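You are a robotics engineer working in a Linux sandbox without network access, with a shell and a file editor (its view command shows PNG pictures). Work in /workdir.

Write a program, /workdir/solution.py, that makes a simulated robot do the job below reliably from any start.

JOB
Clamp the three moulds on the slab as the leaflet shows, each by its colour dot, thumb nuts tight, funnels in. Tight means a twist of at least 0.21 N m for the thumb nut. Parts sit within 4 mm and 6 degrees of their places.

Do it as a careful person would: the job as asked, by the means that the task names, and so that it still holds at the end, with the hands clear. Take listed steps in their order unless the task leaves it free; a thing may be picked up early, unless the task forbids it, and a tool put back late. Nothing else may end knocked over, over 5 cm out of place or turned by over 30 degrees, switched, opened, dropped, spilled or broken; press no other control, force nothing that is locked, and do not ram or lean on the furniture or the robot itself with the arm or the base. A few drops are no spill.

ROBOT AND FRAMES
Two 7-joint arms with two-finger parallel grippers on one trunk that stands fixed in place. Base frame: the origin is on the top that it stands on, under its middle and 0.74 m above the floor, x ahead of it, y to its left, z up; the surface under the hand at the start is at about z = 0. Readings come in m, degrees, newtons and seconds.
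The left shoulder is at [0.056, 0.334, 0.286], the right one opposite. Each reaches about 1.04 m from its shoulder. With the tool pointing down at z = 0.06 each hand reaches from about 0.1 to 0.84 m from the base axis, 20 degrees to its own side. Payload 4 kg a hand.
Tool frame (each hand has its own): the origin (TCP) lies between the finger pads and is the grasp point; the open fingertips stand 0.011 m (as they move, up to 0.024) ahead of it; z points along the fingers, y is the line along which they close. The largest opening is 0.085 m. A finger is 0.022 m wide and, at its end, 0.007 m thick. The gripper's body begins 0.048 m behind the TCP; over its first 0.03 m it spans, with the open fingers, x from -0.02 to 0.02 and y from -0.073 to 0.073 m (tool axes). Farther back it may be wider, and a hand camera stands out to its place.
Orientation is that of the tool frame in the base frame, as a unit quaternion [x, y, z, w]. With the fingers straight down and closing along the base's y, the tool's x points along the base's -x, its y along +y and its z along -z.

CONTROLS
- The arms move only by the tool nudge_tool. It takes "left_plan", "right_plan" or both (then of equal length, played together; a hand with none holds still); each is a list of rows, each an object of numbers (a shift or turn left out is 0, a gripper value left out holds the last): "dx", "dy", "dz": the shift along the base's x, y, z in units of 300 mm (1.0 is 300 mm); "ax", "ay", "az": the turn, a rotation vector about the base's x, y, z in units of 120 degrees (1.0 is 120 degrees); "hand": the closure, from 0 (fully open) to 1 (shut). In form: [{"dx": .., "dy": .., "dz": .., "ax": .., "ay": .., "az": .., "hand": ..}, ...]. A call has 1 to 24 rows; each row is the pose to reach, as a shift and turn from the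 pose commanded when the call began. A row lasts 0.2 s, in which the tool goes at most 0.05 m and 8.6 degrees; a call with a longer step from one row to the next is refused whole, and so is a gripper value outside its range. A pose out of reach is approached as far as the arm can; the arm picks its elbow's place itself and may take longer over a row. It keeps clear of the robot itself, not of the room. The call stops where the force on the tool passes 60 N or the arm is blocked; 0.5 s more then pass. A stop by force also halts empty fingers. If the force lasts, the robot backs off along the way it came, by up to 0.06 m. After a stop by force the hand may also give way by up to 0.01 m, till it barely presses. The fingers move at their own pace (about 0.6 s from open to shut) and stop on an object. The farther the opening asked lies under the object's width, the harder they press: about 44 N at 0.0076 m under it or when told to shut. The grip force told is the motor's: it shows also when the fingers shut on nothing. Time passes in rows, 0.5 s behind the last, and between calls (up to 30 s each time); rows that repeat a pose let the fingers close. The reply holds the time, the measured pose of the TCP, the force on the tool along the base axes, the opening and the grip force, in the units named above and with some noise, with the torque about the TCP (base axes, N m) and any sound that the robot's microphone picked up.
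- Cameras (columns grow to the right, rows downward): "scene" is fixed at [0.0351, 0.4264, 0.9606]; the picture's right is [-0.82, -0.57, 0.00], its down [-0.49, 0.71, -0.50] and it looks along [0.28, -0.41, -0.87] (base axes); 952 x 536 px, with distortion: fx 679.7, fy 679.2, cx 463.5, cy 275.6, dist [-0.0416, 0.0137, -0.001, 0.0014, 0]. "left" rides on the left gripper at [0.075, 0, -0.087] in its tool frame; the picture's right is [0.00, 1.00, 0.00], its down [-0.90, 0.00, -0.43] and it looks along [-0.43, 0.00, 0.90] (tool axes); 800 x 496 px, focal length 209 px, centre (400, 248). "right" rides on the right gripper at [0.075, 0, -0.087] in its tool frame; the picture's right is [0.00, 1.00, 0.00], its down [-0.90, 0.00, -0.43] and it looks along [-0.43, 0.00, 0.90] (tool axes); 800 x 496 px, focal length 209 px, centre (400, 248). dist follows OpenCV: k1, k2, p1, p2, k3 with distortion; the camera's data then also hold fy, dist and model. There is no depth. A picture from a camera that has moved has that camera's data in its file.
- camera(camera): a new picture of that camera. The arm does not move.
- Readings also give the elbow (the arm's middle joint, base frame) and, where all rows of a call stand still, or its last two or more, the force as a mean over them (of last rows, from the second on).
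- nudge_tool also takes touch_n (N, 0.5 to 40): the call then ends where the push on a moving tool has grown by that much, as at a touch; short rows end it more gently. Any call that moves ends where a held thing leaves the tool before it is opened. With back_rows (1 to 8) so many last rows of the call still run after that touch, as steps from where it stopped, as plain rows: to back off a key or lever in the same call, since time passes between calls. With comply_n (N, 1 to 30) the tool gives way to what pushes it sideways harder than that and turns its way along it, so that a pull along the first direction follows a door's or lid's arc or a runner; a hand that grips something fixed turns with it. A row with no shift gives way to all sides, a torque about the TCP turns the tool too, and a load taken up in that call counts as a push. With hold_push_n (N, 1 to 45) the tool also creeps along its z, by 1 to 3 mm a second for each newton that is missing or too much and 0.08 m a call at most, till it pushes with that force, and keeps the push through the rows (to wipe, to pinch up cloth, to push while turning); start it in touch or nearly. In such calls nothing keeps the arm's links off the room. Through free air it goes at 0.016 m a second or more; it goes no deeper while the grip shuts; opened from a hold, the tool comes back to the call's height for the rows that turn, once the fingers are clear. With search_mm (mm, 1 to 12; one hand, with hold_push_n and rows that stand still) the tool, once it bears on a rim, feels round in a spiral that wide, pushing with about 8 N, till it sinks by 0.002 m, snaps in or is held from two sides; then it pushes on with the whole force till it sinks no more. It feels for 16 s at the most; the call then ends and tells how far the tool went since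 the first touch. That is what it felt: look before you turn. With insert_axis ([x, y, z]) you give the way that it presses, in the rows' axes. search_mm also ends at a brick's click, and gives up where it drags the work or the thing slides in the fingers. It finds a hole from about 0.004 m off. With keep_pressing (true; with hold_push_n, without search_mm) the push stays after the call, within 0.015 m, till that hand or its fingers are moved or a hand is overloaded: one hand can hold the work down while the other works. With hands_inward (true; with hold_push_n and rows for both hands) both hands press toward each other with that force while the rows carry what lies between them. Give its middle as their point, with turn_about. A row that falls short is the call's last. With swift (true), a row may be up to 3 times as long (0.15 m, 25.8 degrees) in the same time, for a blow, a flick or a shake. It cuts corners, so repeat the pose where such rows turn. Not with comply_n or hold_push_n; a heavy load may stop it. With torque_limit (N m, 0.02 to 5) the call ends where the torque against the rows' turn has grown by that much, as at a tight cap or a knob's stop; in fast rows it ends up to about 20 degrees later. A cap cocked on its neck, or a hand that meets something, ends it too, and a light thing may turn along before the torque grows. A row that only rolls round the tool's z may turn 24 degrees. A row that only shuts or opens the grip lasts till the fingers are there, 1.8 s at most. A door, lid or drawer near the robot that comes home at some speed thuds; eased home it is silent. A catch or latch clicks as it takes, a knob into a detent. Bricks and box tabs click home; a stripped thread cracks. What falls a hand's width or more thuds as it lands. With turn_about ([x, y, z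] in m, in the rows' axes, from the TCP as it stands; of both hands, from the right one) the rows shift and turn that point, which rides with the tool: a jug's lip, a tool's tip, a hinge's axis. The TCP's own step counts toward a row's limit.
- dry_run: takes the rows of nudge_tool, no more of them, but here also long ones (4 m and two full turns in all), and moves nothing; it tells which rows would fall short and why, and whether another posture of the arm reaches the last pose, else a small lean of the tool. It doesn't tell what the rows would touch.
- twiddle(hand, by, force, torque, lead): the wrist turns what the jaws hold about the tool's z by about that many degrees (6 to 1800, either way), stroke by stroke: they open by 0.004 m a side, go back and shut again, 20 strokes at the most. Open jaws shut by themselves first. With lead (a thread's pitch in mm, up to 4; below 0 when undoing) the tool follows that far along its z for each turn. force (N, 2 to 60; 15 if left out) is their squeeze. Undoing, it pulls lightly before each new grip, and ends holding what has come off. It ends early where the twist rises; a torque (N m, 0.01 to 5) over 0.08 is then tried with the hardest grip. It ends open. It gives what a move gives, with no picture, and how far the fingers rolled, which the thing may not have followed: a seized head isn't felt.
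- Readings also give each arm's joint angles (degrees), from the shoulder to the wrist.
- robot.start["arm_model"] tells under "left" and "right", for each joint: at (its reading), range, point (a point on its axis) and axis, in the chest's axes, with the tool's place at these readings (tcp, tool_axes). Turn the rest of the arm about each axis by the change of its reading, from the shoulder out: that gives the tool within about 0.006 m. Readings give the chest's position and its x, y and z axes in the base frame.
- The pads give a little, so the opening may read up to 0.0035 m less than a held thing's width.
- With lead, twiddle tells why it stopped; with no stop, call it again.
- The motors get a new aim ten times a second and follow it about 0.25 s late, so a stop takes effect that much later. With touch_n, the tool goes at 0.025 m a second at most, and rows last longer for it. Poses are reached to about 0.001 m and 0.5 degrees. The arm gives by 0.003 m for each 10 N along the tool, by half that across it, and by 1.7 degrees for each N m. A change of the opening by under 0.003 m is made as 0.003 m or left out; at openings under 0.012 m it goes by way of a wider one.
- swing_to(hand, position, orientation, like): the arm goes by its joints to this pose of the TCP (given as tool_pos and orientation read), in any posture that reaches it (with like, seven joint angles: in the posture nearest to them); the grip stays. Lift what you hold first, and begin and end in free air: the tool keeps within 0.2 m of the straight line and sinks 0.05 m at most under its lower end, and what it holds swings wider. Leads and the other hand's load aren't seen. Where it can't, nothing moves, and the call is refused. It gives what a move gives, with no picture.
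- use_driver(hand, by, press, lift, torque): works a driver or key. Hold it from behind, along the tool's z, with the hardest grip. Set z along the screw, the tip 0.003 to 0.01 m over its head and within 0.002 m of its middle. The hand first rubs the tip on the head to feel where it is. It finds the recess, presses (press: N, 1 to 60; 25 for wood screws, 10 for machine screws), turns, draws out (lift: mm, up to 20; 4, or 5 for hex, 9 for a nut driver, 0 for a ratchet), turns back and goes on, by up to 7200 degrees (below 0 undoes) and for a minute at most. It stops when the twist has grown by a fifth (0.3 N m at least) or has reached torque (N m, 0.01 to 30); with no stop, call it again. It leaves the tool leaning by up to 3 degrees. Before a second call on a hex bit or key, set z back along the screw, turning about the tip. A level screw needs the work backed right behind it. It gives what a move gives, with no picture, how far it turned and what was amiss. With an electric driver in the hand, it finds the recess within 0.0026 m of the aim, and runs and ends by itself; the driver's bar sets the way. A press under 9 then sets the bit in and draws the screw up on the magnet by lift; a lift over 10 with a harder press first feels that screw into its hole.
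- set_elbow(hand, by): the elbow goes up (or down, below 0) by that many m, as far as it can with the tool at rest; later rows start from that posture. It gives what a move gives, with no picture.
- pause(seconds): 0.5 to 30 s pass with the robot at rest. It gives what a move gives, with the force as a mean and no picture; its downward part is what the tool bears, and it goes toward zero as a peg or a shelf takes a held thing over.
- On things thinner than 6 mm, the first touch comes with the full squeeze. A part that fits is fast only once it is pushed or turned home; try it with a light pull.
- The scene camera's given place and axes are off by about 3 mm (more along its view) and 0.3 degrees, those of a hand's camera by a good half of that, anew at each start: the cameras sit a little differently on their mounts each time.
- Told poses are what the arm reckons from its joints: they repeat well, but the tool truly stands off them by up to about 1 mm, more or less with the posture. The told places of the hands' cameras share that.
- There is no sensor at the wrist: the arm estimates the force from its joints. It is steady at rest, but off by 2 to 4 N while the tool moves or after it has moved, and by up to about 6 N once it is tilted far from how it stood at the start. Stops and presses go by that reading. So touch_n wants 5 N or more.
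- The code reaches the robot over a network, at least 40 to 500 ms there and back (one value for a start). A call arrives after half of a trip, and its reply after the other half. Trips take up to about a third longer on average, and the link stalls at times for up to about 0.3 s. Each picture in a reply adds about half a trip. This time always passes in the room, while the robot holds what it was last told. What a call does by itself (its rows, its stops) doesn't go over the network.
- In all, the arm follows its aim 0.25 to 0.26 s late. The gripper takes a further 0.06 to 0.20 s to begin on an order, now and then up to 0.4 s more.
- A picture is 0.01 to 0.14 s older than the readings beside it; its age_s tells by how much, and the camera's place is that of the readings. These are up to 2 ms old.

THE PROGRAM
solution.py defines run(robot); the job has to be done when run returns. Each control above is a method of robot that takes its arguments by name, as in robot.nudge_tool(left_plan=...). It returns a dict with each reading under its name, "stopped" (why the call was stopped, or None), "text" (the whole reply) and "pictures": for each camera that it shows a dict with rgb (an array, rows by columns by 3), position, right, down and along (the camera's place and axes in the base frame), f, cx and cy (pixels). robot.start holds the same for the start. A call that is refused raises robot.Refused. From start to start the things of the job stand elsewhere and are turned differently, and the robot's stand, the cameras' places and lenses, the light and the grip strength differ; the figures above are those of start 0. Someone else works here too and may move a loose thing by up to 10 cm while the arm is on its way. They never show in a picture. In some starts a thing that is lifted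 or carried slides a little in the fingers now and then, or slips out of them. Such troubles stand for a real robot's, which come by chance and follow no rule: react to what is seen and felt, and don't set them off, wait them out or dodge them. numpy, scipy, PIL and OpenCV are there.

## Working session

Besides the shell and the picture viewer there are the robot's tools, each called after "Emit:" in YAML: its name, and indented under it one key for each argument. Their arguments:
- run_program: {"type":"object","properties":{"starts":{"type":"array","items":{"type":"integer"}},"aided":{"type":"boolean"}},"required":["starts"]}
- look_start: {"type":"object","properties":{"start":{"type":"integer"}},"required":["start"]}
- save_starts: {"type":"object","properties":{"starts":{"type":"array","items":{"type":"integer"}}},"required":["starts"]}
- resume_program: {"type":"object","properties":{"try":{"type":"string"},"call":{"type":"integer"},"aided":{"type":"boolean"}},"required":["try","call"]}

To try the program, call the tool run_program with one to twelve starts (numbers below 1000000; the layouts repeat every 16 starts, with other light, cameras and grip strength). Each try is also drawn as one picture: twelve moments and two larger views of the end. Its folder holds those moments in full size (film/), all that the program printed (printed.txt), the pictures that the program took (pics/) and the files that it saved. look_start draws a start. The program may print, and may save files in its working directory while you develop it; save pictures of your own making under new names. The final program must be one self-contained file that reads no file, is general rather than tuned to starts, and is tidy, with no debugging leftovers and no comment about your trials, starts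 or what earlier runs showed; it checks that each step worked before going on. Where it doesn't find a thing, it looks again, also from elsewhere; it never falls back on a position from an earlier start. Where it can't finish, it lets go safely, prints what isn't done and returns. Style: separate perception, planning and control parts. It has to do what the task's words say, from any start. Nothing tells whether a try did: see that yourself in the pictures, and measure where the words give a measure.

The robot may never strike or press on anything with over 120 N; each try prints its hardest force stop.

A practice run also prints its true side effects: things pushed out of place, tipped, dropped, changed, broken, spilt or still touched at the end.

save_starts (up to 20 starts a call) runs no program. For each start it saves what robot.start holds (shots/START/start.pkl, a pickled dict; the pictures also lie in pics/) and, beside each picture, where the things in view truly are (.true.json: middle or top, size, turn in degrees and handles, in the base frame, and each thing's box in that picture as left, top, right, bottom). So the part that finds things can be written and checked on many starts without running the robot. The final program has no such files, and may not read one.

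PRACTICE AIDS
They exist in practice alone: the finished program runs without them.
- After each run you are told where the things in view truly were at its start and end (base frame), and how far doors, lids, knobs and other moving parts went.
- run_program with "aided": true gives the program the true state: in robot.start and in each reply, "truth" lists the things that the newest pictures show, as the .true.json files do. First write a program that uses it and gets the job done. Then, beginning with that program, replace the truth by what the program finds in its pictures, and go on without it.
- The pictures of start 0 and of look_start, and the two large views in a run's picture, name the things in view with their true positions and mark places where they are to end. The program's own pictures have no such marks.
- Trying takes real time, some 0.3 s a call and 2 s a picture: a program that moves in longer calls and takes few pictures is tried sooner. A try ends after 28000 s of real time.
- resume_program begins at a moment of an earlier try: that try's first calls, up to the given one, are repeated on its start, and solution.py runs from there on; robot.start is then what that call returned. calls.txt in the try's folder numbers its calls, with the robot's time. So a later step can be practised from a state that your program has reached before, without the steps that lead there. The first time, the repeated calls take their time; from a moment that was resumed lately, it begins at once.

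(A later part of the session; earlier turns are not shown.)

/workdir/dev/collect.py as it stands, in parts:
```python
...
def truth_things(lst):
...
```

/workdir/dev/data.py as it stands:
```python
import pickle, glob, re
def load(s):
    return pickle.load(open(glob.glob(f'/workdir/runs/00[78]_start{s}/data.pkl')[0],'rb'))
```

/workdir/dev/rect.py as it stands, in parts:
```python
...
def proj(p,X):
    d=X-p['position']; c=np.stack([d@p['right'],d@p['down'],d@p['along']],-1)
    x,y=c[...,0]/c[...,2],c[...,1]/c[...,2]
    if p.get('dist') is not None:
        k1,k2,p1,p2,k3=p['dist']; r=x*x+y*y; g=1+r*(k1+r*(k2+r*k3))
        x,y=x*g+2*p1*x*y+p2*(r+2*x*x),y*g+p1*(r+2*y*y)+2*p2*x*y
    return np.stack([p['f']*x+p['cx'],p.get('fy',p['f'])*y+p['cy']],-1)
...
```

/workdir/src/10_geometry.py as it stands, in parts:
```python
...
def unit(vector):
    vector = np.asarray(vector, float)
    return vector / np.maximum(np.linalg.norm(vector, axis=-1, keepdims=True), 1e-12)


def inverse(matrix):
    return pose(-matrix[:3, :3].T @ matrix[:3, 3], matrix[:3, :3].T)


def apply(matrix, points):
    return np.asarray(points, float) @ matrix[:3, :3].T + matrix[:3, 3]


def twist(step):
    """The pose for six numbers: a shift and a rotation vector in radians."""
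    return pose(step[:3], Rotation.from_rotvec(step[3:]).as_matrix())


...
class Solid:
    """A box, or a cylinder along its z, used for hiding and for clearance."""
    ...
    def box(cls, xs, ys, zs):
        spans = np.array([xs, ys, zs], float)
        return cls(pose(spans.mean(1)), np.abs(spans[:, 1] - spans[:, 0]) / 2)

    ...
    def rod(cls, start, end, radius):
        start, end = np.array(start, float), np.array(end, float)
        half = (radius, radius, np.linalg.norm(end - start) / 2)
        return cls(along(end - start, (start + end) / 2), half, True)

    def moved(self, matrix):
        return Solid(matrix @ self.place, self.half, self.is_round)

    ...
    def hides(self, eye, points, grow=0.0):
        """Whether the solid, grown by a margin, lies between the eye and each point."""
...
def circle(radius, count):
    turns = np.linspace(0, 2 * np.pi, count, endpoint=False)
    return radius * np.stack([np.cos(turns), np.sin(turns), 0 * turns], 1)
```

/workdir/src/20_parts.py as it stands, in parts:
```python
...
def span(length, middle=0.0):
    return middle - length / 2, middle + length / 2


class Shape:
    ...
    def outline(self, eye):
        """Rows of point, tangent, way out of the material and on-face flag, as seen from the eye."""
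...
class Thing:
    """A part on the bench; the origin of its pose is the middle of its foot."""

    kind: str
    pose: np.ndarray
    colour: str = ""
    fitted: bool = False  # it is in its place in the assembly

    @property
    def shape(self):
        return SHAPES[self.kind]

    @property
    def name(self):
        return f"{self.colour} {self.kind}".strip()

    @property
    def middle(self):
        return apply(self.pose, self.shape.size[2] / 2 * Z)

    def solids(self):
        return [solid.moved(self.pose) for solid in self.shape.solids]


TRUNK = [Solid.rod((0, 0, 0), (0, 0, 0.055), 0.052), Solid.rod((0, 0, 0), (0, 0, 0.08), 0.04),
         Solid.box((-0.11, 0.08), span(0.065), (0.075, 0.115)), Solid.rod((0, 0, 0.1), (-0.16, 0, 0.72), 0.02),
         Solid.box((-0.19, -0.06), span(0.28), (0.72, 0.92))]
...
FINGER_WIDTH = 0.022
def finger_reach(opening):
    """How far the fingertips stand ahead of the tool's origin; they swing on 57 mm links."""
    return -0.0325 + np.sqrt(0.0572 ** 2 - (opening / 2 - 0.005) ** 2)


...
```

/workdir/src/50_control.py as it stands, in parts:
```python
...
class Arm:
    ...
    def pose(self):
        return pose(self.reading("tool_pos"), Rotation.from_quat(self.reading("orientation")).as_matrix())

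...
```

View /tmp/sheet.png

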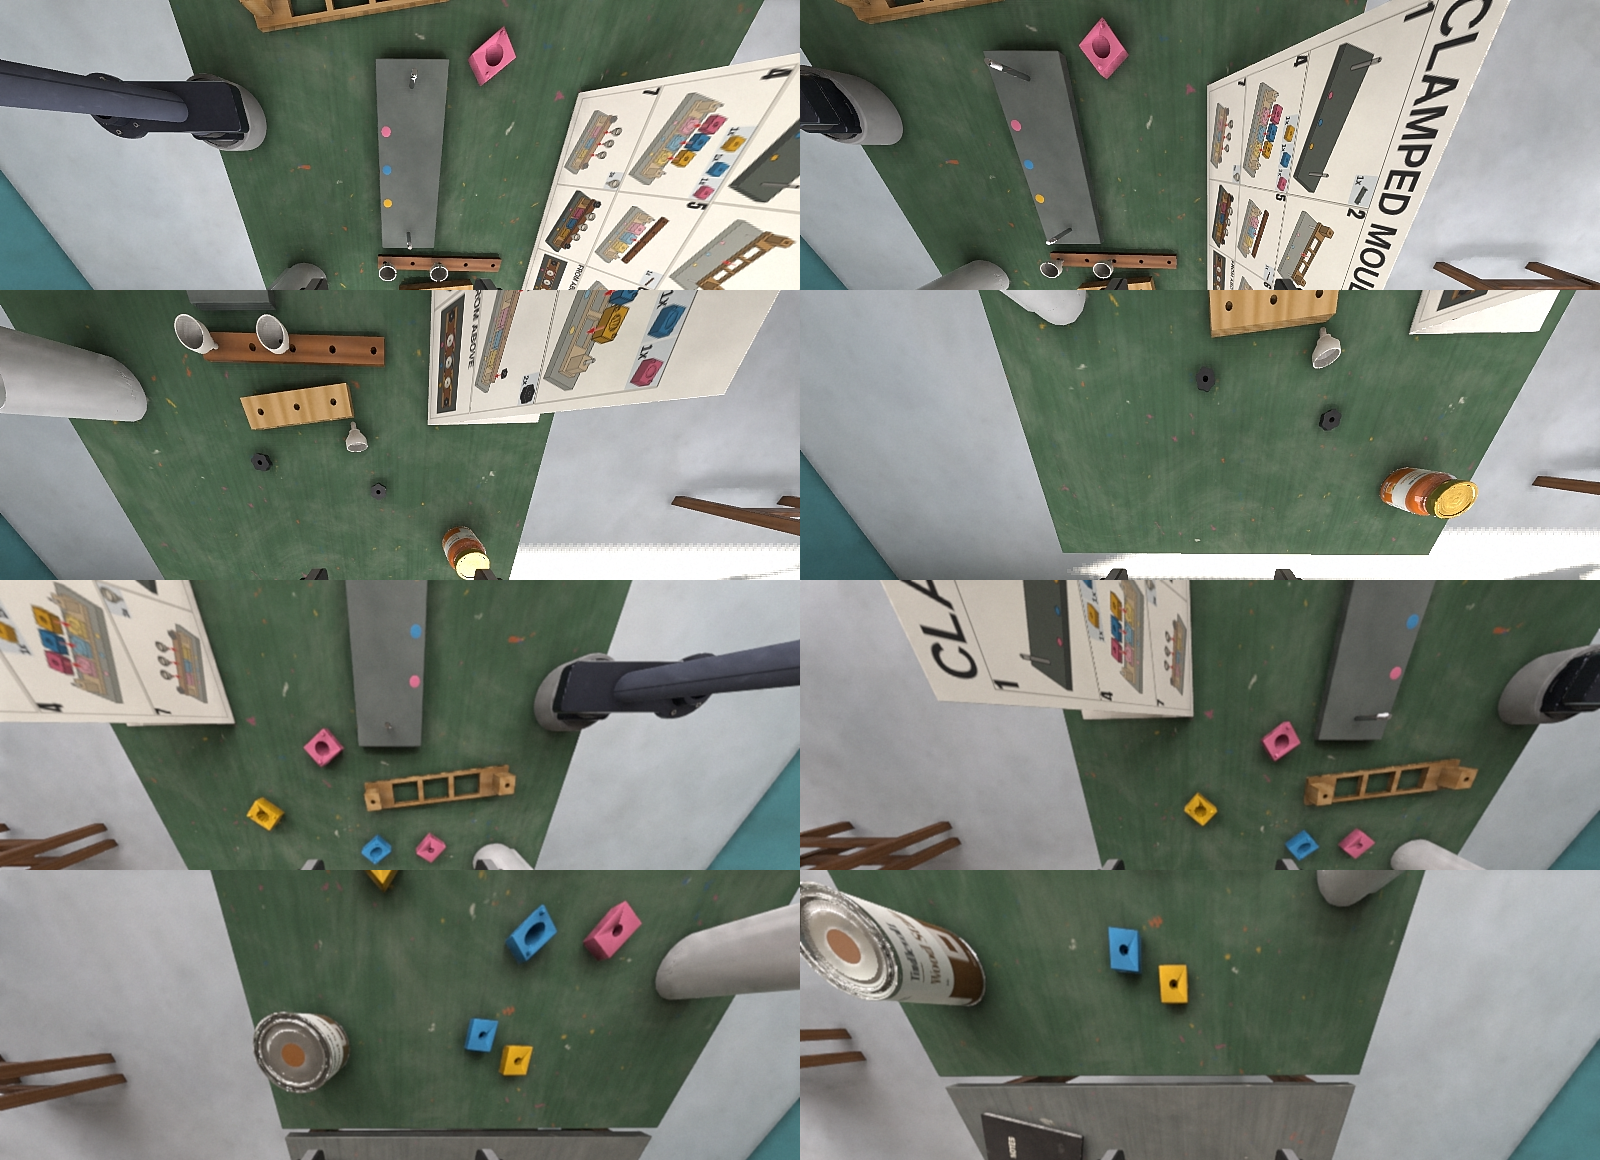

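```bash
cd /workdir; cat > /tmp/sheet2.py <<'E'
import sys; sys.path.insert(0,'/workdir/dev')
from data import *; import cv2, numpy as np
d=load(int(sys.argv[1])); sv=[p for p in d['shots'] if p['tag'] not in('survey','start')]
print([p['tag'] for p in sv]); print({k:v for k,v in sv[0].items() if k not in('rgb','read')})
pick=[p for p in sv if p['tag'] in sys.argv[2:]][:4]
cv2.imwrite('/tmp/sheet.png',np.vstack([np.hstack([p['rgb'] for p in pick[i:i+2]]) for i in (0,2)])[:,:,::-1])
E
python3 /tmp/sheet2.py 162 frame slab bar "pink block"
```

```text
['yellow cover', 'blue cover', 'blue block', 'pink cover', 'yellow block', 'frame', 'pink block', 'slab', 'funnel', 'funnel', 'bar', 'holder', 'funnel', 'nut', 'nut']
{'position': array([0.3136, 0.4001, 0.1971]), 'right': array([-1.e+00, -8.e-04,  2.e-03]), 'down': array([2.000e-04, 9.005e-01, 4.349e-01]), 'along': array([-0.0021,  0.4349, -0.9005]), 'f': 208.7, 'cx': 400.0, 'cy': 248.0, 'age_s': 0.017, 'cam': 'left', 'tag': 'yellow cover'}
```

View /tmp/sheet.png

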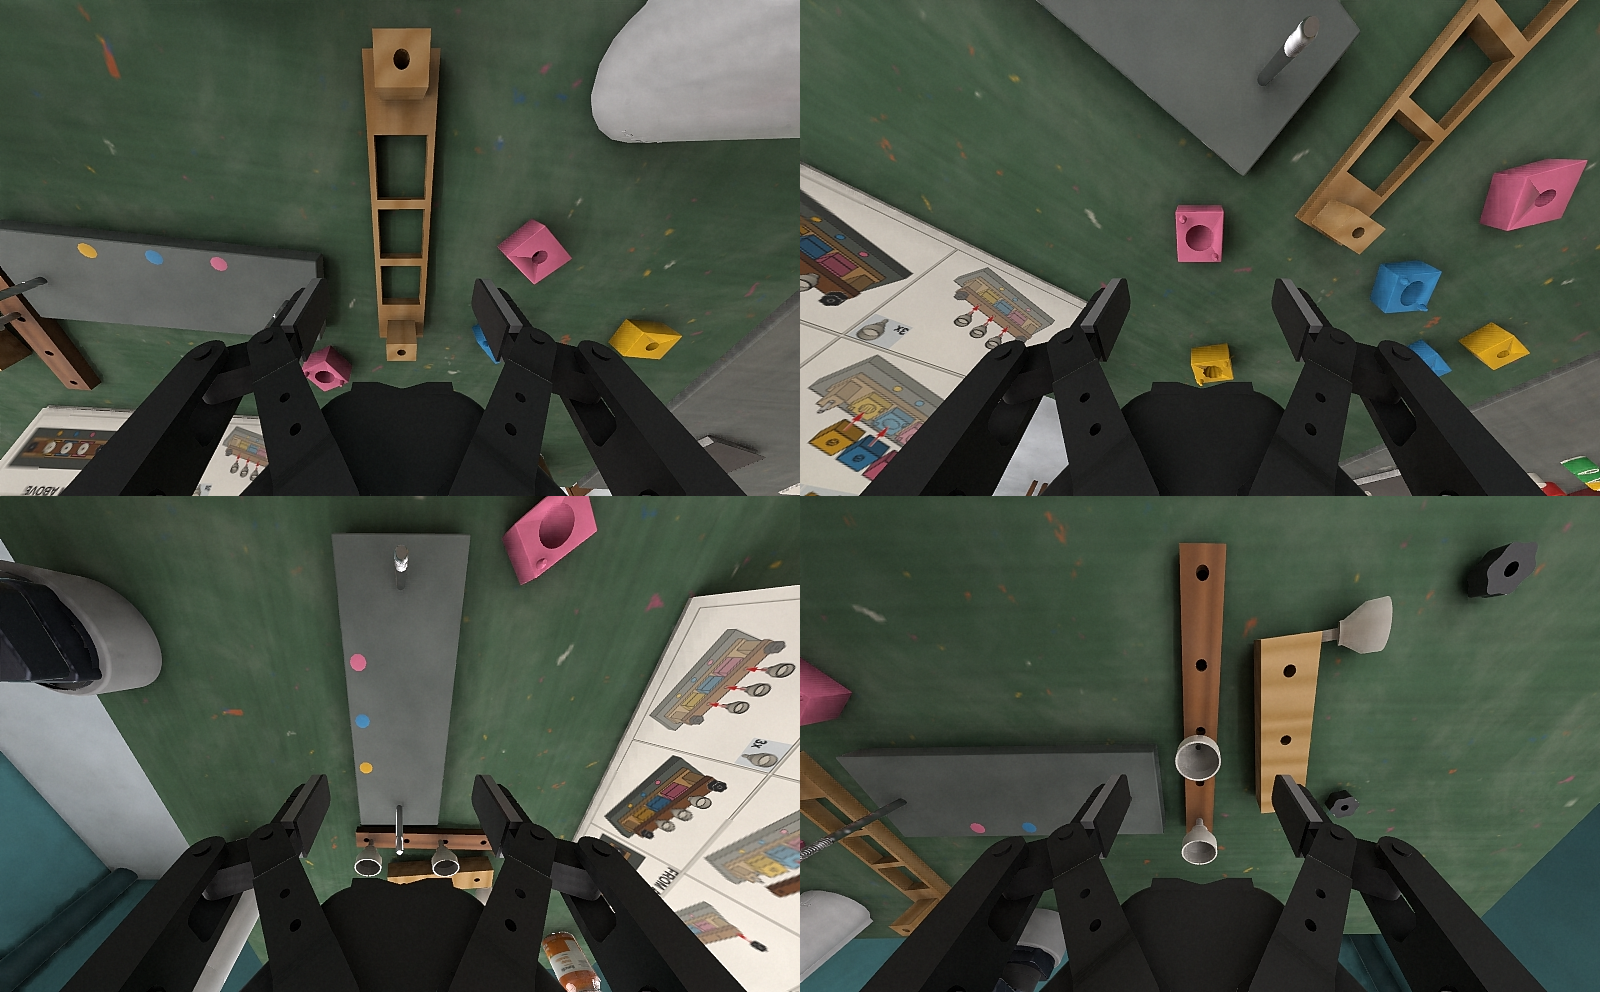

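```bash
cd /workdir; cat > /tmp/col.py <<'E'
import sys; sys.path.insert(0,'/workdir/dev')
for f in ('00_header','10_geometry','20_parts'): exec(open(f'/workdir/src/{f}.py').read())
from data import *; from rect import proj
import pickle
exec(open('/workdir/dev/collect.py').read().split('def run')[0])
rng=np.random.default_rng(0)
out=[]
for s in range(160,176):
    d=load(s); th=truth_things(d['truth'])
    names=[t.name for t in th]
    for ip,p in enumerate(d['shots']):
        if p['cam']=='scene' or p['tag']=='start': continue
        eye=p['position']; im=cv2.GaussianBlur(p['rgb'].astype(np.float32),(0,0),0.7)
        sol=[so for t in th for so in t.solids()]
        def samp(P,excl=()):
            dep=(P-eye)@p['along']; u=proj(p,P)-.5; ok=(dep>0.02)&(u[:,0]>2)&(u[:,0]<797)&(u[:,1]>2)&(u[:,1]<268)
            for so in sol+TRUNK:
                if not any(np.allclose(so.place,e.place) for e in excl) and ok.any(): ok&=~so.hides(eye,P,0.004)
            u=np.round(u[ok]).astype(int); return im[u[:,1],u[:,0]]
        P=np.c_[rng.uniform(0.1,0.65,1500),rng.uniform(-0.7,0.7,1500),np.zeros(1500)]
        tab=samp(P)
        if len(tab)<30: continue
        ref=np.median(tab,0); out.append((s,p['cam'],ip,'table',tab[:150],ref))
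        for t in th:
            if t.kind=='leaflet' or (t.kind=='frame' and names.count('frame')>1) or np.linalg.norm(t.middle-eye)>0.5: continue
            so=t.solids(); so=so[-1] if t.kind=='funnel' else so[0]
            if t.kind=='funnel' and any(x['tilt'] and abs(x['centre'][0]-t.pose[0,3])<1e-4 for x in d['truth']): continue
            q=rng.uniform(-1,1,(60,3))*np.maximum(so.half-0.004,0)*(0.7 if so.is_round else 1)
            c=samp(apply(so.place,q),t.solids())
            if len(c)>10: out.append((s,p['cam'],ip,t.colour or t.kind,c,ref))
pickle.dump(out,open('/tmp/col.pkl','wb'))
for s in range(160,176):
    for cam in ('left','right'):
        def med(k):
            v=[np.median(o[4],0) for o in out if o[0]==s and o[1]==cam and o[3]==k]
            return np.median(v,0).round().astype(int) if v else None
        refs=np.array([o[5] for o in out if o[0]==s and o[1]==cam and o[3]=='table'])
        print(s,cam[0],'tab',med('table'),'G %d-%d'%(refs[:,1].min(),refs[:,1].max()),'R/G %.2f-%.2f'%((refs[:,0]/refs[:,1]).min(),(refs[:,0]/refs[:,1]).max()),'slab',med('slab'),'fun',med('funnel'),'nut',med('nut'),'wood',med('frame'),'bar',med('bar'),'yel',med('yellow'))
E
time python3 /tmp/col.py
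```

```text
160 l tab [58 76 59] G 65-89 R/G 0.73-0.78 slab [78 84 81] fun [63 61 55] nut [71 72 75] wood [129 103  70] bar [109  78  52] yel [168 131  26]
160 r tab [64 88 69] G 78-93 R/G 0.73-0.75 slab [83 92 89] fun [82 82 78] nut [56 59 61] wood [152 123  82] bar [106  72  47] yel None
161 l tab [73 97 79] G 77-108 R/G 0.74-0.80 slab [102 110 111] fun [85 83 81] nut [65 67 73] wood [155 126  88] bar [140  95  63] yel [199 153  39]
161 r tab [76 97 79] G 88-174 R/G 0.76-0.97 slab [93 99 99] fun [82 79 77] nut [57 57 60] wood None bar [120  79  53] yel None
162 l tab [69 85 66] G 77-89 R/G 0.79-0.83 slab [100 102  97] fun None nut None wood [158 122  78] bar None yel [205 152  29]
162 r tab [76 94 73] G 77-113 R/G 0.77-0.81 slab [94 97 91] fun [103  98  93] nut [78 78 79] wood [163 127  84] bar [122  79  51] yel None
163 l tab [60 79 59] G 66-94 R/G 0.73-0.78 slab [85 92 85] fun [89 89 82] nut [65 68 66] wood [138 111  73] bar [130  94  66] yel [173 135  28]
163 r tab [62 82 63] G 71-141 R/G 0.74-0.90 slab [89 96 91] fun [58 57 51] nut [58 60 60] wood [145 115  75] bar [126  91  64] yel None
164 l tab [67 86 66] G 73-110 R/G 0.76-0.80 slab [89 94 89] fun [68 66 62] nut [50 50 50] wood [109  85  54] bar [139  99  71] yel [170 133  29]
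164 r tab [100 120  99] G 91-127 R/G 0.78-0.92 slab [103 112 107] fun [84 80 74] nut [96 97 94] wood None bar [158 113  74] yel None
165 l tab [73 91 71] G 77-113 R/G 0.79-0.83 slab [97 99 94] fun [83 76 70] nut [86 83 84] wood [169 130  87] bar [138  90  58] yel [192 142  28]
165 r tab [110 138 104] G 114-146 R/G 0.79-0.80 slab [142 146 135] fun [98 91 82] nut [79 77 76] wood None bar [202 137  92] yel None
166 l tab [63 80 64] G 70-92 R/G 0.77-0.80 slab [83 89 85] fun [60 58 54] nut [70 72 74] wood [151 122  83] bar [114  81  58] yel [164 127  36]
166 r tab [66 85 67] G 79-91 R/G 0.78-0.82 slab [101 106 101] fun [49 46 42] nut [51 51 51] wood None bar [128  89  63] yel None
167 l tab [53 74 60] G 60-103 R/G 0.72-0.80 slab [74 81 82] fun [70 71 71] nut [57 59 65] wood [113  93  63] bar [131  96  71] yel [152 119  27]
167 r tab [69 96 81] G 94-103 R/G 0.72-0.74 slab [ 98 112 115] fun [79 83 85] nut [48 52 58] wood [163 137  99] bar [142 105  80] yel None
168 l tab [67 83 60] G 62-198 R/G 0.79-0.87 slab [83 85 76] fun [84 78 66] nut [152 144 130] wood [129  97  57] bar [114  76  47] yel [169 127  25]
168 r tab [104 121  86] G 64-154 R/G 0.84-0.90 slab [76 78 68] fun [92 83 68] nut [157 146 129] wood None bar [101  65  40] yel None
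169 l tab [74 88 69] G 83-106 R/G 0.83-0.85 slab [114 115 110] fun None nut None wood [185 139  94] bar None yel [204 149  33]
169 r tab [ 95 123  98] G 99-138 R/G 0.75-0.80 slab [116 124 121] fun [127 126 122] nut [73 74 76] wood [200 162 109] bar [168 113  74] yel [230 180  39]
170 l tab [50 68 54] G 56-77 R/G 0.72-0.78 slab [63 69 69] fun [82 83 82] nut [50 52 55] wood [97 76 50] bar [82 57 38] yel [132 101  23]
170 r tab [71 97 77] G 85-109 R/G 0.72-0.76 slab [87 98 96] fun [55 56 52] nut [49 52 55] wood None bar [110  78  55] yel None
171 l tab [66 87 68] G 82-182 R/G 0.76-0.94 slab [ 97 104 101] fun [71 70 64] nut [70 72 74] wood [159 129  86] bar [123  86  60] yel None
171 r tab [58 72 54] G 65-150 R/G 0.79-1.01 slab [85 87 78] fun [66 62 54] nut [65 63 61] wood [85 62 36] bar [113  75  48] yel [172 123  24]
172 l tab [68 83 67] G 78-101 R/G 0.78-0.82 slab [90 94 91] fun None nut None wood [166 131  86] bar None yel [183 138  31]
172 r tab [71 92 74] G 80-109 R/G 0.73-0.79 slab [86 93 91] fun [100  99  97] nut [58 60 62] wood [145 116  80] bar [131  87  58] yel [195 155  33]
173 l tab [64 82 65] G 76-122 R/G 0.77-0.94 slab [92 98 94] fun [56 53 48] nut [73 74 76] wood [146 119  83] bar [115  81  59] yel [195 152  40]
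173 r tab [66 85 68] G 83-127 R/G 0.77-0.94 slab [ 98 106 103] fun [48 45 41] nut [68 71 73] wood None bar [125  88  62] yel [188 152  43]
174 l tab [58 76 63] G 67-90 R/G 0.71-0.76 slab [77 86 86] fun [66 67 65] nut [48 51 54] wood [126 102  70] bar [104  74  52] yel [161 128  31]
174 r tab [61 87 71] G 83-98 R/G 0.70-0.71 slab [84 96 97] fun [51 54 51] nut [50 54 59] wood None bar [120  89  64] yel None
175 l tab [72 88 68] G 71-100 R/G 0.81-0.84 slab [93 94 90] fun [40 36 31] nut None wood [148 114  76] bar [114  80  62] yel [195 145  39]
175 r tab [ 80 100  79] G 93-115 R/G 0.78-0.81 slab [104 107 102] fun [69 66 60] nut [65 65 64] wood [166 132  91] bar [129  89  63] yel None
real	0m11.805s
user	0m11.576s
sys	0m0.296s
```

```bash
cd /workdir; cat > /tmp/glare.py <<'E'
import sys; sys.path.insert(0,'/workdir/dev')
from data import *; import cv2, numpy as np, pickle
out=pickle.load(open('/tmp/col.pkl','rb'))
c=sorted([(-np.percentile(o[4][:,0]/o[4][:,1],70),o[0],o[2]) for o in out if o[3]=='table'])
seen={}; pick=[]
for v,s,i in c:
    if seen.get(s,0)<2: pick.append((s,i)); seen[s]=seen.get(s,0)+1
pick=pick[:8]; print(pick)
r=[load(s)['shots'][i]['rgb'][:330] for s,i in pick]
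cv2.imwrite('/tmp/sheet.png',np.vstack([np.hstack(r[i:i+2]) for i in range(0,8,2)])[:,:,::-1])
E
python3 /tmp/glare.py
```

```text
[(171, 5), (166, 6), (171, 6), (161, 6), (161, 5), (168, 6), (173, 6), (173, 5)]
```

View /tmp/sheet.png

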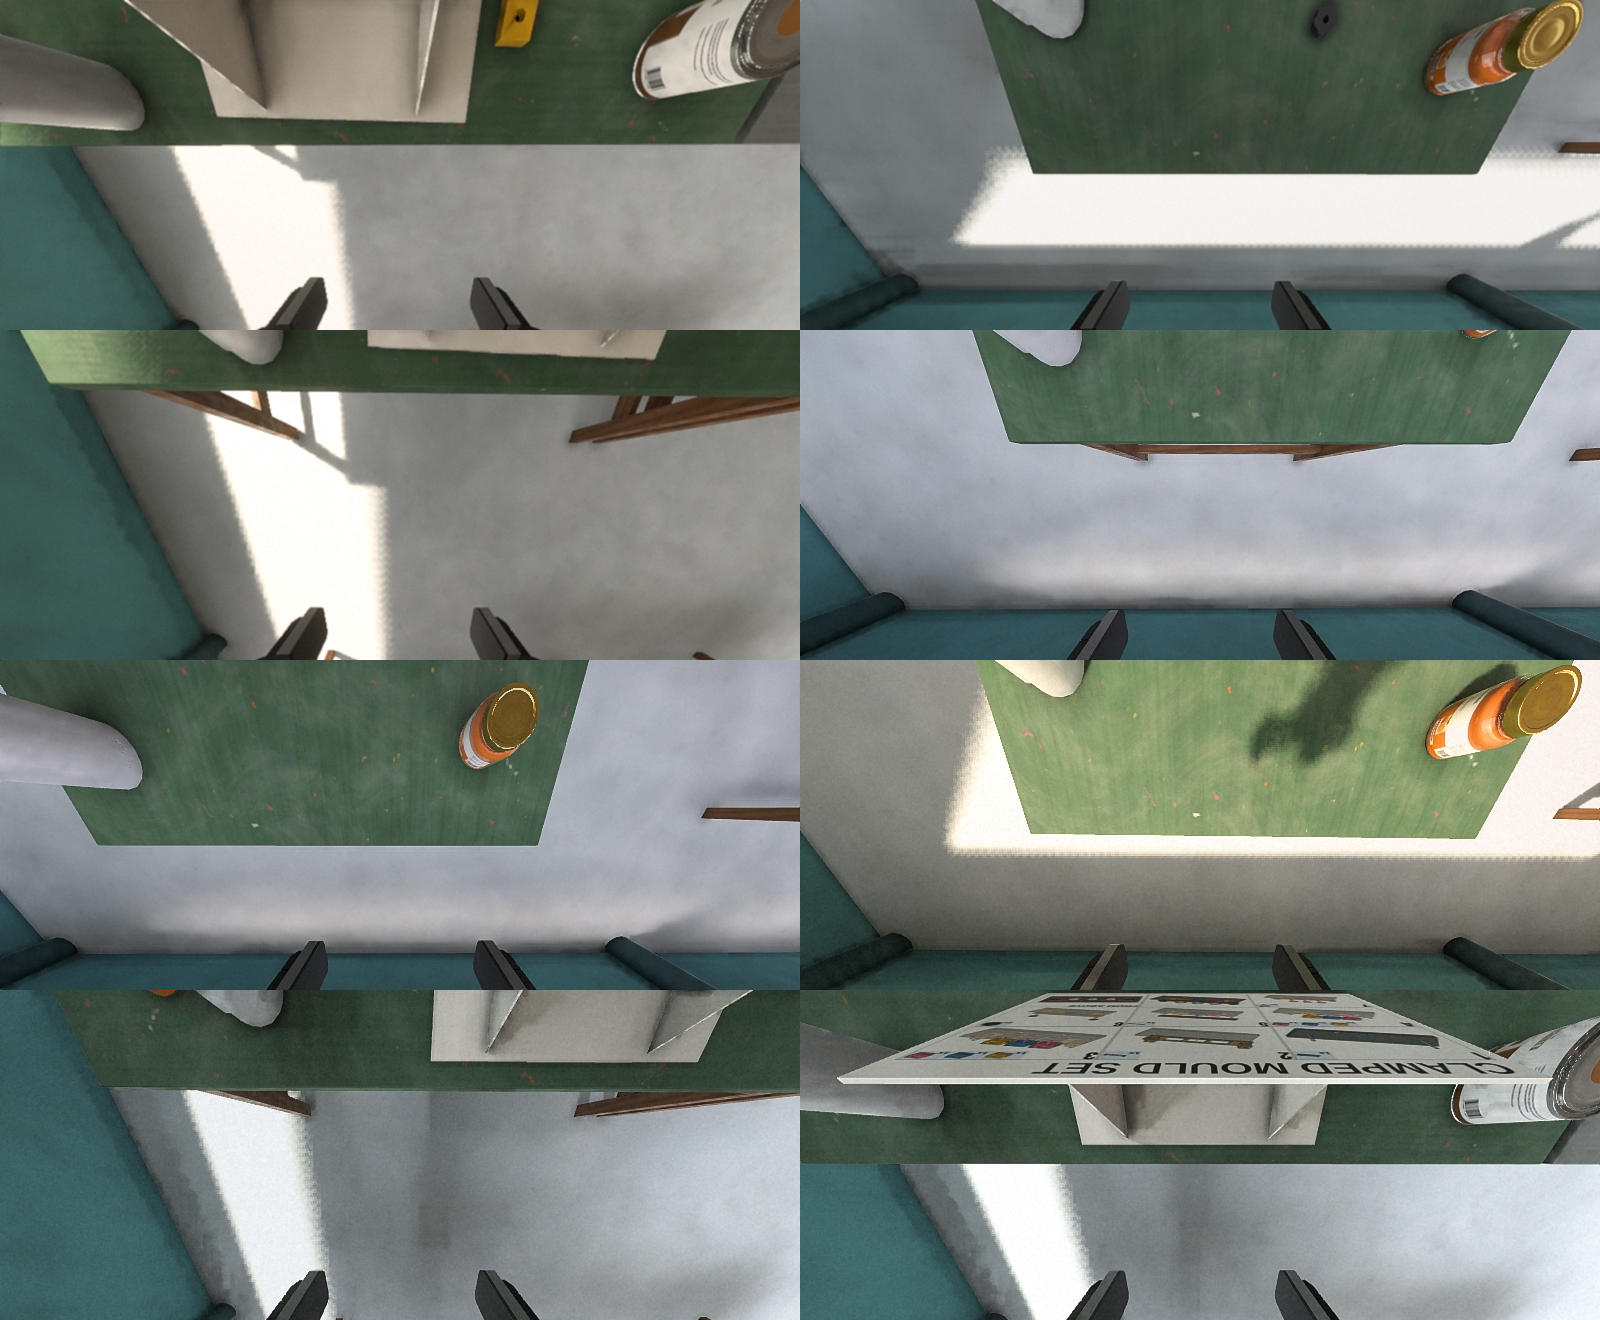

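```bash
cd /workdir; cat > /tmp/plot.py <<'E'
import numpy as np, pickle, cv2
out=pickle.load(open('/tmp/col.pkl','rb'))
ch=lambda c:np.log((c[...,[0,2]]+4)/(c[...,[1]]+4))
img=np.full((1000,1100,3),255,np.uint8)
col=dict(table=(0,160,0),slab=(90,90,90),nut=(0,0,0),funnel=(200,0,200),frame=(0,140,255),holder=(0,200,200),bar=(0,0,200),pink=(180,100,255),blue=(255,100,0),yellow=(0,200,230))
st={}
for s in range(160,176):
  for cam in ('left','right'):
    t=np.vstack([o[4] for o in out if o[0]==s and o[1]==cam and o[3]=='table']); c=ch(t); g=(c<-0.1).all(1); ref=np.median(c[g],0)
    for o in out:
        if o[0]==s and o[1]==cam:
            v=ch(o[4])-ref+[-.24,-.22]
            if o[3]=='table': v=v[(ch(o[4])<-0.05).all(1)][:30]
            st.setdefault(o[3],[]).append(np.c_[v,np.log((o[4][:len(v),1]+4)/(np.median(t[g,1])+4))])
for k,v in st.items():
    v=np.vstack(v); print(k,len(v),np.percentile(v,[10,50,90],axis=0).T.round(2).tolist())
    for a,b,_ in v[::2]: cv2.circle(img,(int(600+a*400),int(250-b*400)),1,col[k],-1)
for g in np.arange(-2,2,0.5):
    cv2.line(img,(int(600+g*400),0),(int(600+g*400),999),(200,200,200)); cv2.line(img,(0,int(250-g*400)),(1099,int(250-g*400)),(200,200,200))
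cv2.imwrite('/tmp/sheet.png',img)
E
python3 /tmp/plot.py
```

```text
table 10479 [[-0.28, -0.24, -0.19], [-0.25, -0.22, -0.19], [-0.23, 0.0, 0.21]]
slab 5404 [[-0.08, -0.06, -0.04], [-0.05, -0.03, -0.01], [-0.08, 0.11, 0.23]]
frame 4164 [[0.19, 0.23, 0.28], [-0.47, -0.38, -0.34], [-0.25, 0.28, 0.49]]
blue 8649 [[-0.88, -0.77, -0.67], [0.28, 0.32, 0.38], [-0.46, 0.29, 0.48]]
yellow 8440 [[0.22, 0.26, 0.33], [-1.77, -1.42, -1.16], [-0.2, 0.5, 0.66]]
pink 8496 [[0.57, 0.64, 0.77], [0.22, 0.26, 0.3], [-0.74, 0.07, 0.25]]
bar 4675 [[0.3, 0.36, 0.41], [-0.44, -0.34, -0.26], [-0.33, -0.03, 0.16]]
funnel 12228 [[0.01, 0.03, 0.06], [-0.1, -0.05, -0.02], [-0.64, -0.15, 0.37]]
holder 5503 [[0.17, 0.21, 0.25], [-0.46, -0.38, -0.32], [0.2, 0.45, 0.59]]
nut 8658 [[-0.03, -0.0, 0.03], [-0.04, 0.03, 0.06], [-1.75, -0.42, -0.02]]
```

View /tmp/sheet.png

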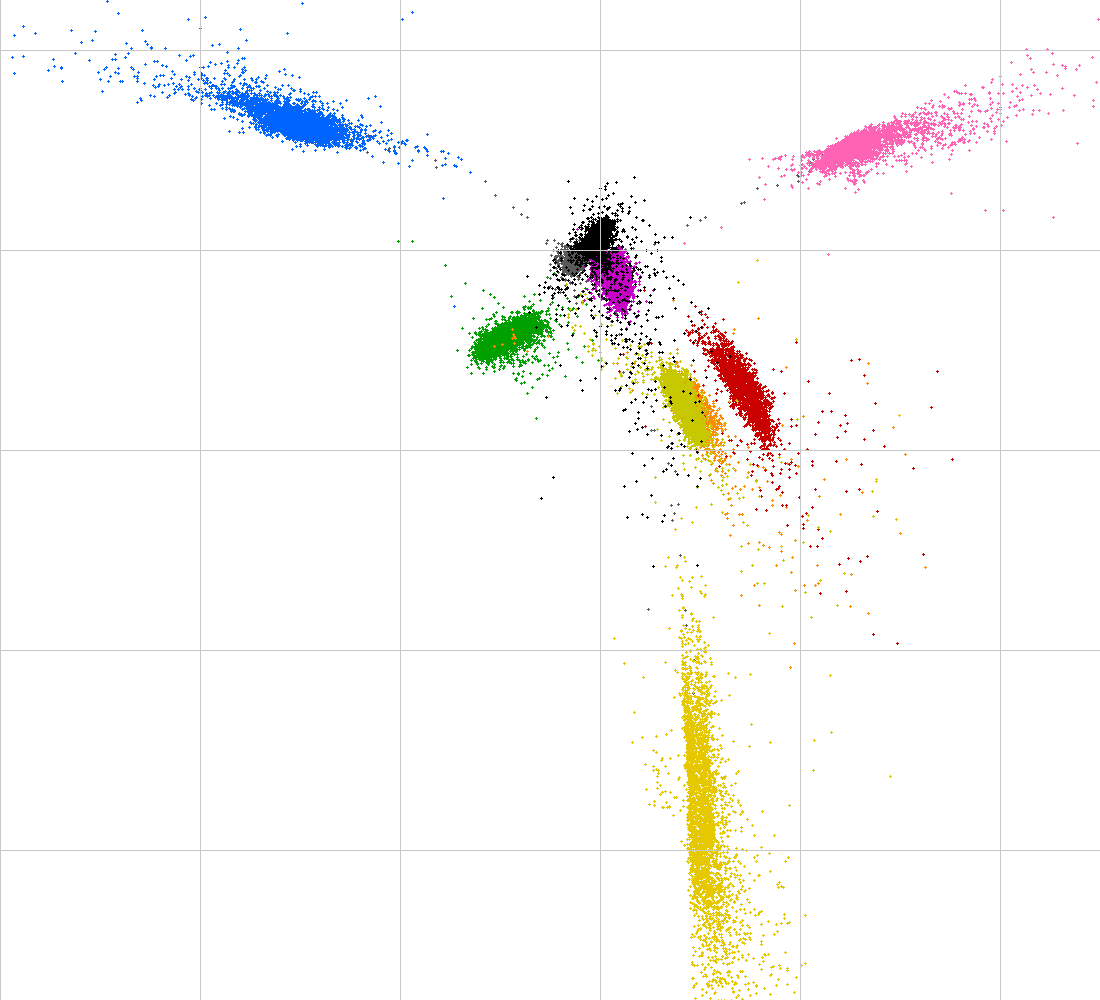

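```bash
cd /workdir; python3 - <<'E'
s=open('src/20_parts.py').read()
s=s.replace('''    @property
    def middle(self):''','''    @property
    def material(self):
        return self.colour or {"frame": "wood", "holder": "wood", "bar": "brown"}.get(self.kind, "grey")

    @property
    def middle(self):''')
s=s.rstrip()+'''


def hand_solids(opening):
    """The parts of the gripper that stand in its camera's view, in the tool frame."""
    tip, half = finger_reach(opening), opening / 2
    solids = [Solid.box(span(0.062), span(0.08), (-0.2, -0.065)), Solid.box(span(0.04), span(0.05), (-0.07, -0.047))]
    for side in (-1, 1):
        solids += [Solid.box(span(FINGER_WIDTH), (side * half, side * (half + 0.008)), (tip - 0.04, tip)),
                   Solid.box(span(0.016), (side * half, side * (half + 0.013)), (tip - 0.045, tip - 0.015))]
        knuckle = np.array([0, side * (half + 0.009), tip - 0.047])
        for start, end, width in ((knuckle, (0, side * 0.012, -0.08), 0.041),
                                  (knuckle + [0, side * 0.012, -0.002], (0, side * 0.066, -0.085), 0.03)):
            link = Solid.rod(start, end, 0.01)
            solids.append(Solid(link.place, (width / 2, 0.01, link.half[2] + 0.007)))
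    return solids


'''
open('src/20_parts.py','w').write(s)
E
cat > src/30_perception.py <<'E'
# ============================================================================
# Perception: pictures, colours and the fit of a part's outline
# ============================================================================

# Each material's tint: the logarithms of red and of blue over green.
TINTS = {"table": (-0.24, -0.22), "grey": (-0.01, -0.01), "wood": (0.22, -0.39), "brown": (0.36, -0.34),
         "yellow": (0.26, -1.1), "pink": (0.62, 0.25), "blue": (-0.72, 0.3)}
MATERIALS = list(TINTS)


class View:
    """A picture from a hand's camera, with its place and the robot's parts that block it."""

    def __init__(self, picture, place, tool, blockers):
        self.place, self.tool, self.blockers = place, tool, blockers
        self.focal, self.centre = picture["f"], np.array([picture["cx"], picture["cy"]]) - 0.5
        self.image = cv2.GaussianBlur(picture["rgb"].astype(np.float32), (0, 0), 0.6)
        soft = cv2.GaussianBlur(self.image, (0, 0), 0.6) + 4
        tint, tints = np.log(soft[..., ::2] / soft[..., 1:2]), np.array(list(TINTS.values()), np.float32)
        table, self.table_level = tints[0], 90.0
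        for radius in (0.16, 0.08):
            near = np.linalg.norm(tint[::4, ::4] - table, axis=2) < radius
            if near.sum() > 300:
                table, self.table_level = np.median(tint[::4, ::4][near], 0), np.median(soft[::4, ::4, 1][near])
        self.labels = ((tint + tints[0] - table) @ tints.T - (tints ** 2).sum(1) / 2).argmax(2).astype(np.uint8)

    @property
    def eye(self):
        return self.place[:3, 3]

    def depth(self, points):
        return (points - self.eye) @ self.place[:3, 2]

    def project(self, points):
        local = (points - self.eye) @ self.place[:3, :3]
        return self.focal * local[..., :2] / np.maximum(local[..., 2:], 1e-3) + self.centre

    def shows(self, points, solids=(), grow=0.0015):
        """Whether each point is in the picture, with neither the robot nor a solid before it."""
        pixels = self.project(points)
        shown = (self.depth(points) > 0.03) & ((pixels > 3) & (pixels < np.array(self.image.shape[1::-1]) - 4)).all(1)
        for solid in itertools.chain(self.blockers, solids):
            if shown.any():
                shown[shown] = ~solid.hides(self.eye, points[shown], grow)
        return shown

    def colours(self, pixels):
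        return cv2.remap(self.image, pixels.astype(np.float32), None, cv2.INTER_CUBIC, borderMode=cv2.BORDER_REPLICATE)

    def is_made_of(self, material, pixels):
        columns, rows = np.moveaxis(np.clip(np.rint(pixels), 0, np.array(self.labels.shape[::-1]) - 1).astype(int), -1, 0)
        return self.labels[rows, columns] == MATERIALS.index(material)


class Trace:
    """A thing's outline as some views should show it, with the edges found across each of its points."""

    STEP = 0.25  # pixels between the samples across the outline

    def __init__(self, views, thing, solids, reach):
        self.offsets = np.arange(-reach, reach + self.STEP, self.STEP)
        parts = [self.sample(view, thing, solids) for view in views]
        self.points, self.slopes, self.contrast, self.strength, self.inside = (np.concatenate(part) for part in zip(*parts))
        self.view_index = np.repeat(np.arange(len(views)), [len(part[0]) for part in parts])

    def sample(self, view, thing, solids):
        rows = thing.shape.outline(apply(inverse(thing.pose), view.eye))
        rows = rows[view.shows(apply(thing.pose, rows[:, :3]), solids)]
        if not len(rows):
            return (np.zeros((0, 3)),) * 2 + (np.zeros((0, len(self.offsets))),) * 3
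        points, rotation = apply(thing.pose, rows[:, :3]), thing.pose[:3, :3]
        pixels = view.project(points)
        rates = (view.project(points[:, None] + 1e-5 * np.eye(3)) - pixels[:, None]) / 1e-5
        normals = unit(np.einsum("ni,nij->nj", rows[:, 3:6] @ rotation.T, rates))[:, ::-1] * [1, -1]
        slopes = np.einsum("nij,nj->ni", rates, normals)
        outward = np.where((slopes * (rows[:, 6:9] @ rotation.T)).sum(1, keepdims=True) < 0, -1, 1)
        normals, slopes = normals * outward, slopes * outward

        def across(extra):
            return pixels[:, None] + (self.offsets + extra)[:, None] * normals[:, None]

        inner, outer = view.colours(across(-0.5)), view.colours(across(0.5))
        contrast = np.linalg.norm(outer - inner, axis=2)
        relative = contrast / ((inner + outer).mean(2) / 2 + 25)
        inside = view.is_made_of(thing.material, across(-1.5)) | view.is_made_of(thing.material, across(-2.5))
        outside = ~view.is_made_of(thing.material, across(2.5)) | (rows[:, 9:] > 0)
        strength = relative / (relative + 0.12) * (0.25 + inside * (0.4 + 0.35 * outside))
        return points, slopes, contrast, strength, inside

    def rates(self, frame):
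        """Pixels by which each point crosses its edge for a shift along and a turn about a frame's axes."""
        return np.hstack([self.slopes @ frame[:3, :3], np.cross(self.points - frame[:3, 3], self.slopes) @ frame[:3, :3]])

    def search(self, rates, spread):
        """The step, within about twice the spread, that lays the outline on the strongest edges."""
        random = np.random.default_rng(0)
        pick = slice(None, None, len(rates) // 200 + 1)
        rates, rows = rates[pick], np.arange(len(rates[pick]))
        steps = random.standard_normal((2400, 6)) * spread * np.linspace(0, 1.3, 2400)[:, None] ** 0.3
        for blur in (2.0, 1.2, 0.6, 0.3):
            strength = ndimage.gaussian_filter1d(self.strength[pick], blur / self.STEP, axis=1)
            index = np.clip(np.rint((steps @ rates.T - self.offsets[0]) / self.STEP), 0, len(self.offsets) - 1)
            score = strength[rows, index.astype(int)].mean(1) - 0.002 * ((steps / spread) ** 2).sum(1)
            best = steps[np.argsort(-score)[:30]]
            scatter = np.linalg.cholesky(np.linalg.inv(rates.T @ rates / len(rates) / (0.4 * blur) ** 2 + np.diag(4 / spread ** 2)))
            steps = np.vstack([best, np.repeat(best, 30, 0) + random.standard_normal((900, 6)) @ scatter.T])
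        return best[0]

    def edges(self, width):
        """Each point's offset to its nearest clear edge, and that edge's weight."""
        peaks = (self.contrast == ndimage.maximum_filter1d(self.contrast, 5, axis=1)) * self.strength
        peaks = peaks * np.exp(-0.5 * (self.offsets / width) ** 2)
        rows, index = np.arange(len(peaks)), peaks[:, 2:-2].argmax(1) + 2
        before, at, after = (self.contrast[rows, index + step] for step in (-2, 0, 2))
        fine = np.clip((before - after) / np.minimum(2 * (before - 2 * at + after), -1e-6), -0.5, 0.5)
        return self.offsets[index] + 2 * self.STEP * fine, self.strength[rows, index]

    def solve(self, rates, spread, drift, width):
        """The robust least-squares step towards the edges, and its covariance; drift is the step so far."""
        offsets, weights = self.edges(width)
        step = np.zeros(len(spread))
        for _ in range(5):
            trust = weights ** 2 / (1 + ((offsets - rates @ step) / (0.6 * width)) ** 2) ** 2 / 0.4 ** 2
            covariance = np.linalg.inv(rates.T @ (rates * trust[:, None]) + np.diag(spread ** -2.0))
            step = covariance @ (rates.T @ (trust * offsets) - drift / spread ** 2)
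        return step, covariance

    def agreement(self):
        """The share of the outline that lies on an edge, with the thing's colour inside it."""
        offsets, weights = self.edges(1.0)
        return float(((np.abs(offsets) < 1.1) & (weights > 0.2)).mean())


@dataclass
class Fit:
    pose: np.ndarray
    agreement: float = 0.0
    points: int = 0
    errors: np.ndarray = field(default_factory=lambda: np.full(6, np.inf))


def spread_of(x, y, z, about_x, about_y, about_z):
    """Standard deviations along and about a frame's axes, from millimetres and degrees."""
    return np.r_[np.array([x, y, z]) / 1000, np.radians([about_x, about_y, about_z])]


def fit_outline(views, thing, solids, spread, frame=None):
    """Fit a thing to the views, moving it along and about a frame's axes (by default the base's, at its middle)."""
    trial = Thing(thing.kind, thing.pose, thing.colour)
    frame = pose(thing.middle) if frame is None else frame
    radius = np.linalg.norm(thing.shape.size) / 2
    nearest = max(min(np.linalg.norm(view.eye - thing.middle) for view in views), 0.08)
    wide = np.clip(2.2 * (spread[:3].max() + radius * spread[3:].max()) * views[0].focal / nearest, 4, 30)
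    drift = np.zeros(6)
    for reach, width in ((wide, None), (5, None), (3, 1.2), (3, 0.8), (3, 0.6)):
        trace = Trace(views, trial, solids, reach)
        if len(trace.points) < 8:
            return Fit(thing.pose)
        rates = trace.rates(frame)
        if width is None:
            step = trace.search(rates, spread if reach == wide else np.minimum(spread, spread_of(1, 1, 1, 2, 2, 2)))
        else:
            step, covariance = trace.solve(rates, spread, drift, width)
        drift += step
        trial.pose = frame @ twist(drift) @ inverse(frame) @ thing.pose
    return Fit(trial.pose, trace.agreement(), len(trace.points), np.sqrt(np.diag(covariance)))


E
cat > dev/lib.py <<'E'
import sys, glob, pickle, time; sys.path.insert(0,'/workdir/dev')
for _f in sorted(glob.glob('/workdir/src/*.py')): exec(compile(open(_f).read(),_f,'exec'))
from data import load
exec(open('/workdir/dev/collect.py').read().split('def run')[0])
def mkview(p,mount=np.eye(4)):
    side=p['cam']; r=p['read']
    tool=pose(r[side+'_tool_pos'],Rotation.from_quat(r[side+'_orientation']).as_matrix())
    place=pose(p['position'],Rotation.from_matrix(np.column_stack([p['right'],p['down'],p['along']])).as_matrix())
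    return View(p,place@mount,tool,[s.moved(tool) for s in hand_solids(r[side+'_finger_gap'])]+TRUNK)
def draw(view,things,scale=2,solids=()):
    im=cv2.resize((255*(view.image/255).clip(0,1)**0.75).astype(np.uint8)[:,:,::-1],None,fx=scale,fy=scale,interpolation=cv2.INTER_CUBIC)
    for t in things:
        rows=t.shape.outline(apply(inverse(t.pose),view.eye)); P=apply(t.pose,rows[:,:3])
        ok=view.shows(P,[s for o in things if o is not t for s in o.solids()]+list(solids))
        for u in view.project(P[ok]): cv2.circle(im,tuple(np.round(((u+.5)*scale-.5)*4).astype(int)),4,(0,0,255),-1,shift=2)
    return im
E
cat > /tmp/t1.py <<'E'
exec(open('/workdir/dev/lib.py').read())
d=load(162); p=[p for p in d['shots'] if p['tag']=='bar'][0]; v=mkview(p)
im=draw(v,truth_things(d['truth']))
g=np.stack(np.meshgrid(np.arange(0,800,4),np.arange(0,496,4)),-1).reshape(-1,2)
P=apply(v.place,np.c_[(g-v.centre)/v.focal,np.ones(len(g))]*0.15)
v.blockers=v.blockers[:-5]
for u in g[~v.shows(P,grow=0.0015)]: cv2.circle(im,tuple(u*2),1,(0,255,255),-1)
cv2.imwrite('/tmp/sheet.png',im)
E
python3 /tmp/t1.py
```

```text
(no output)
```

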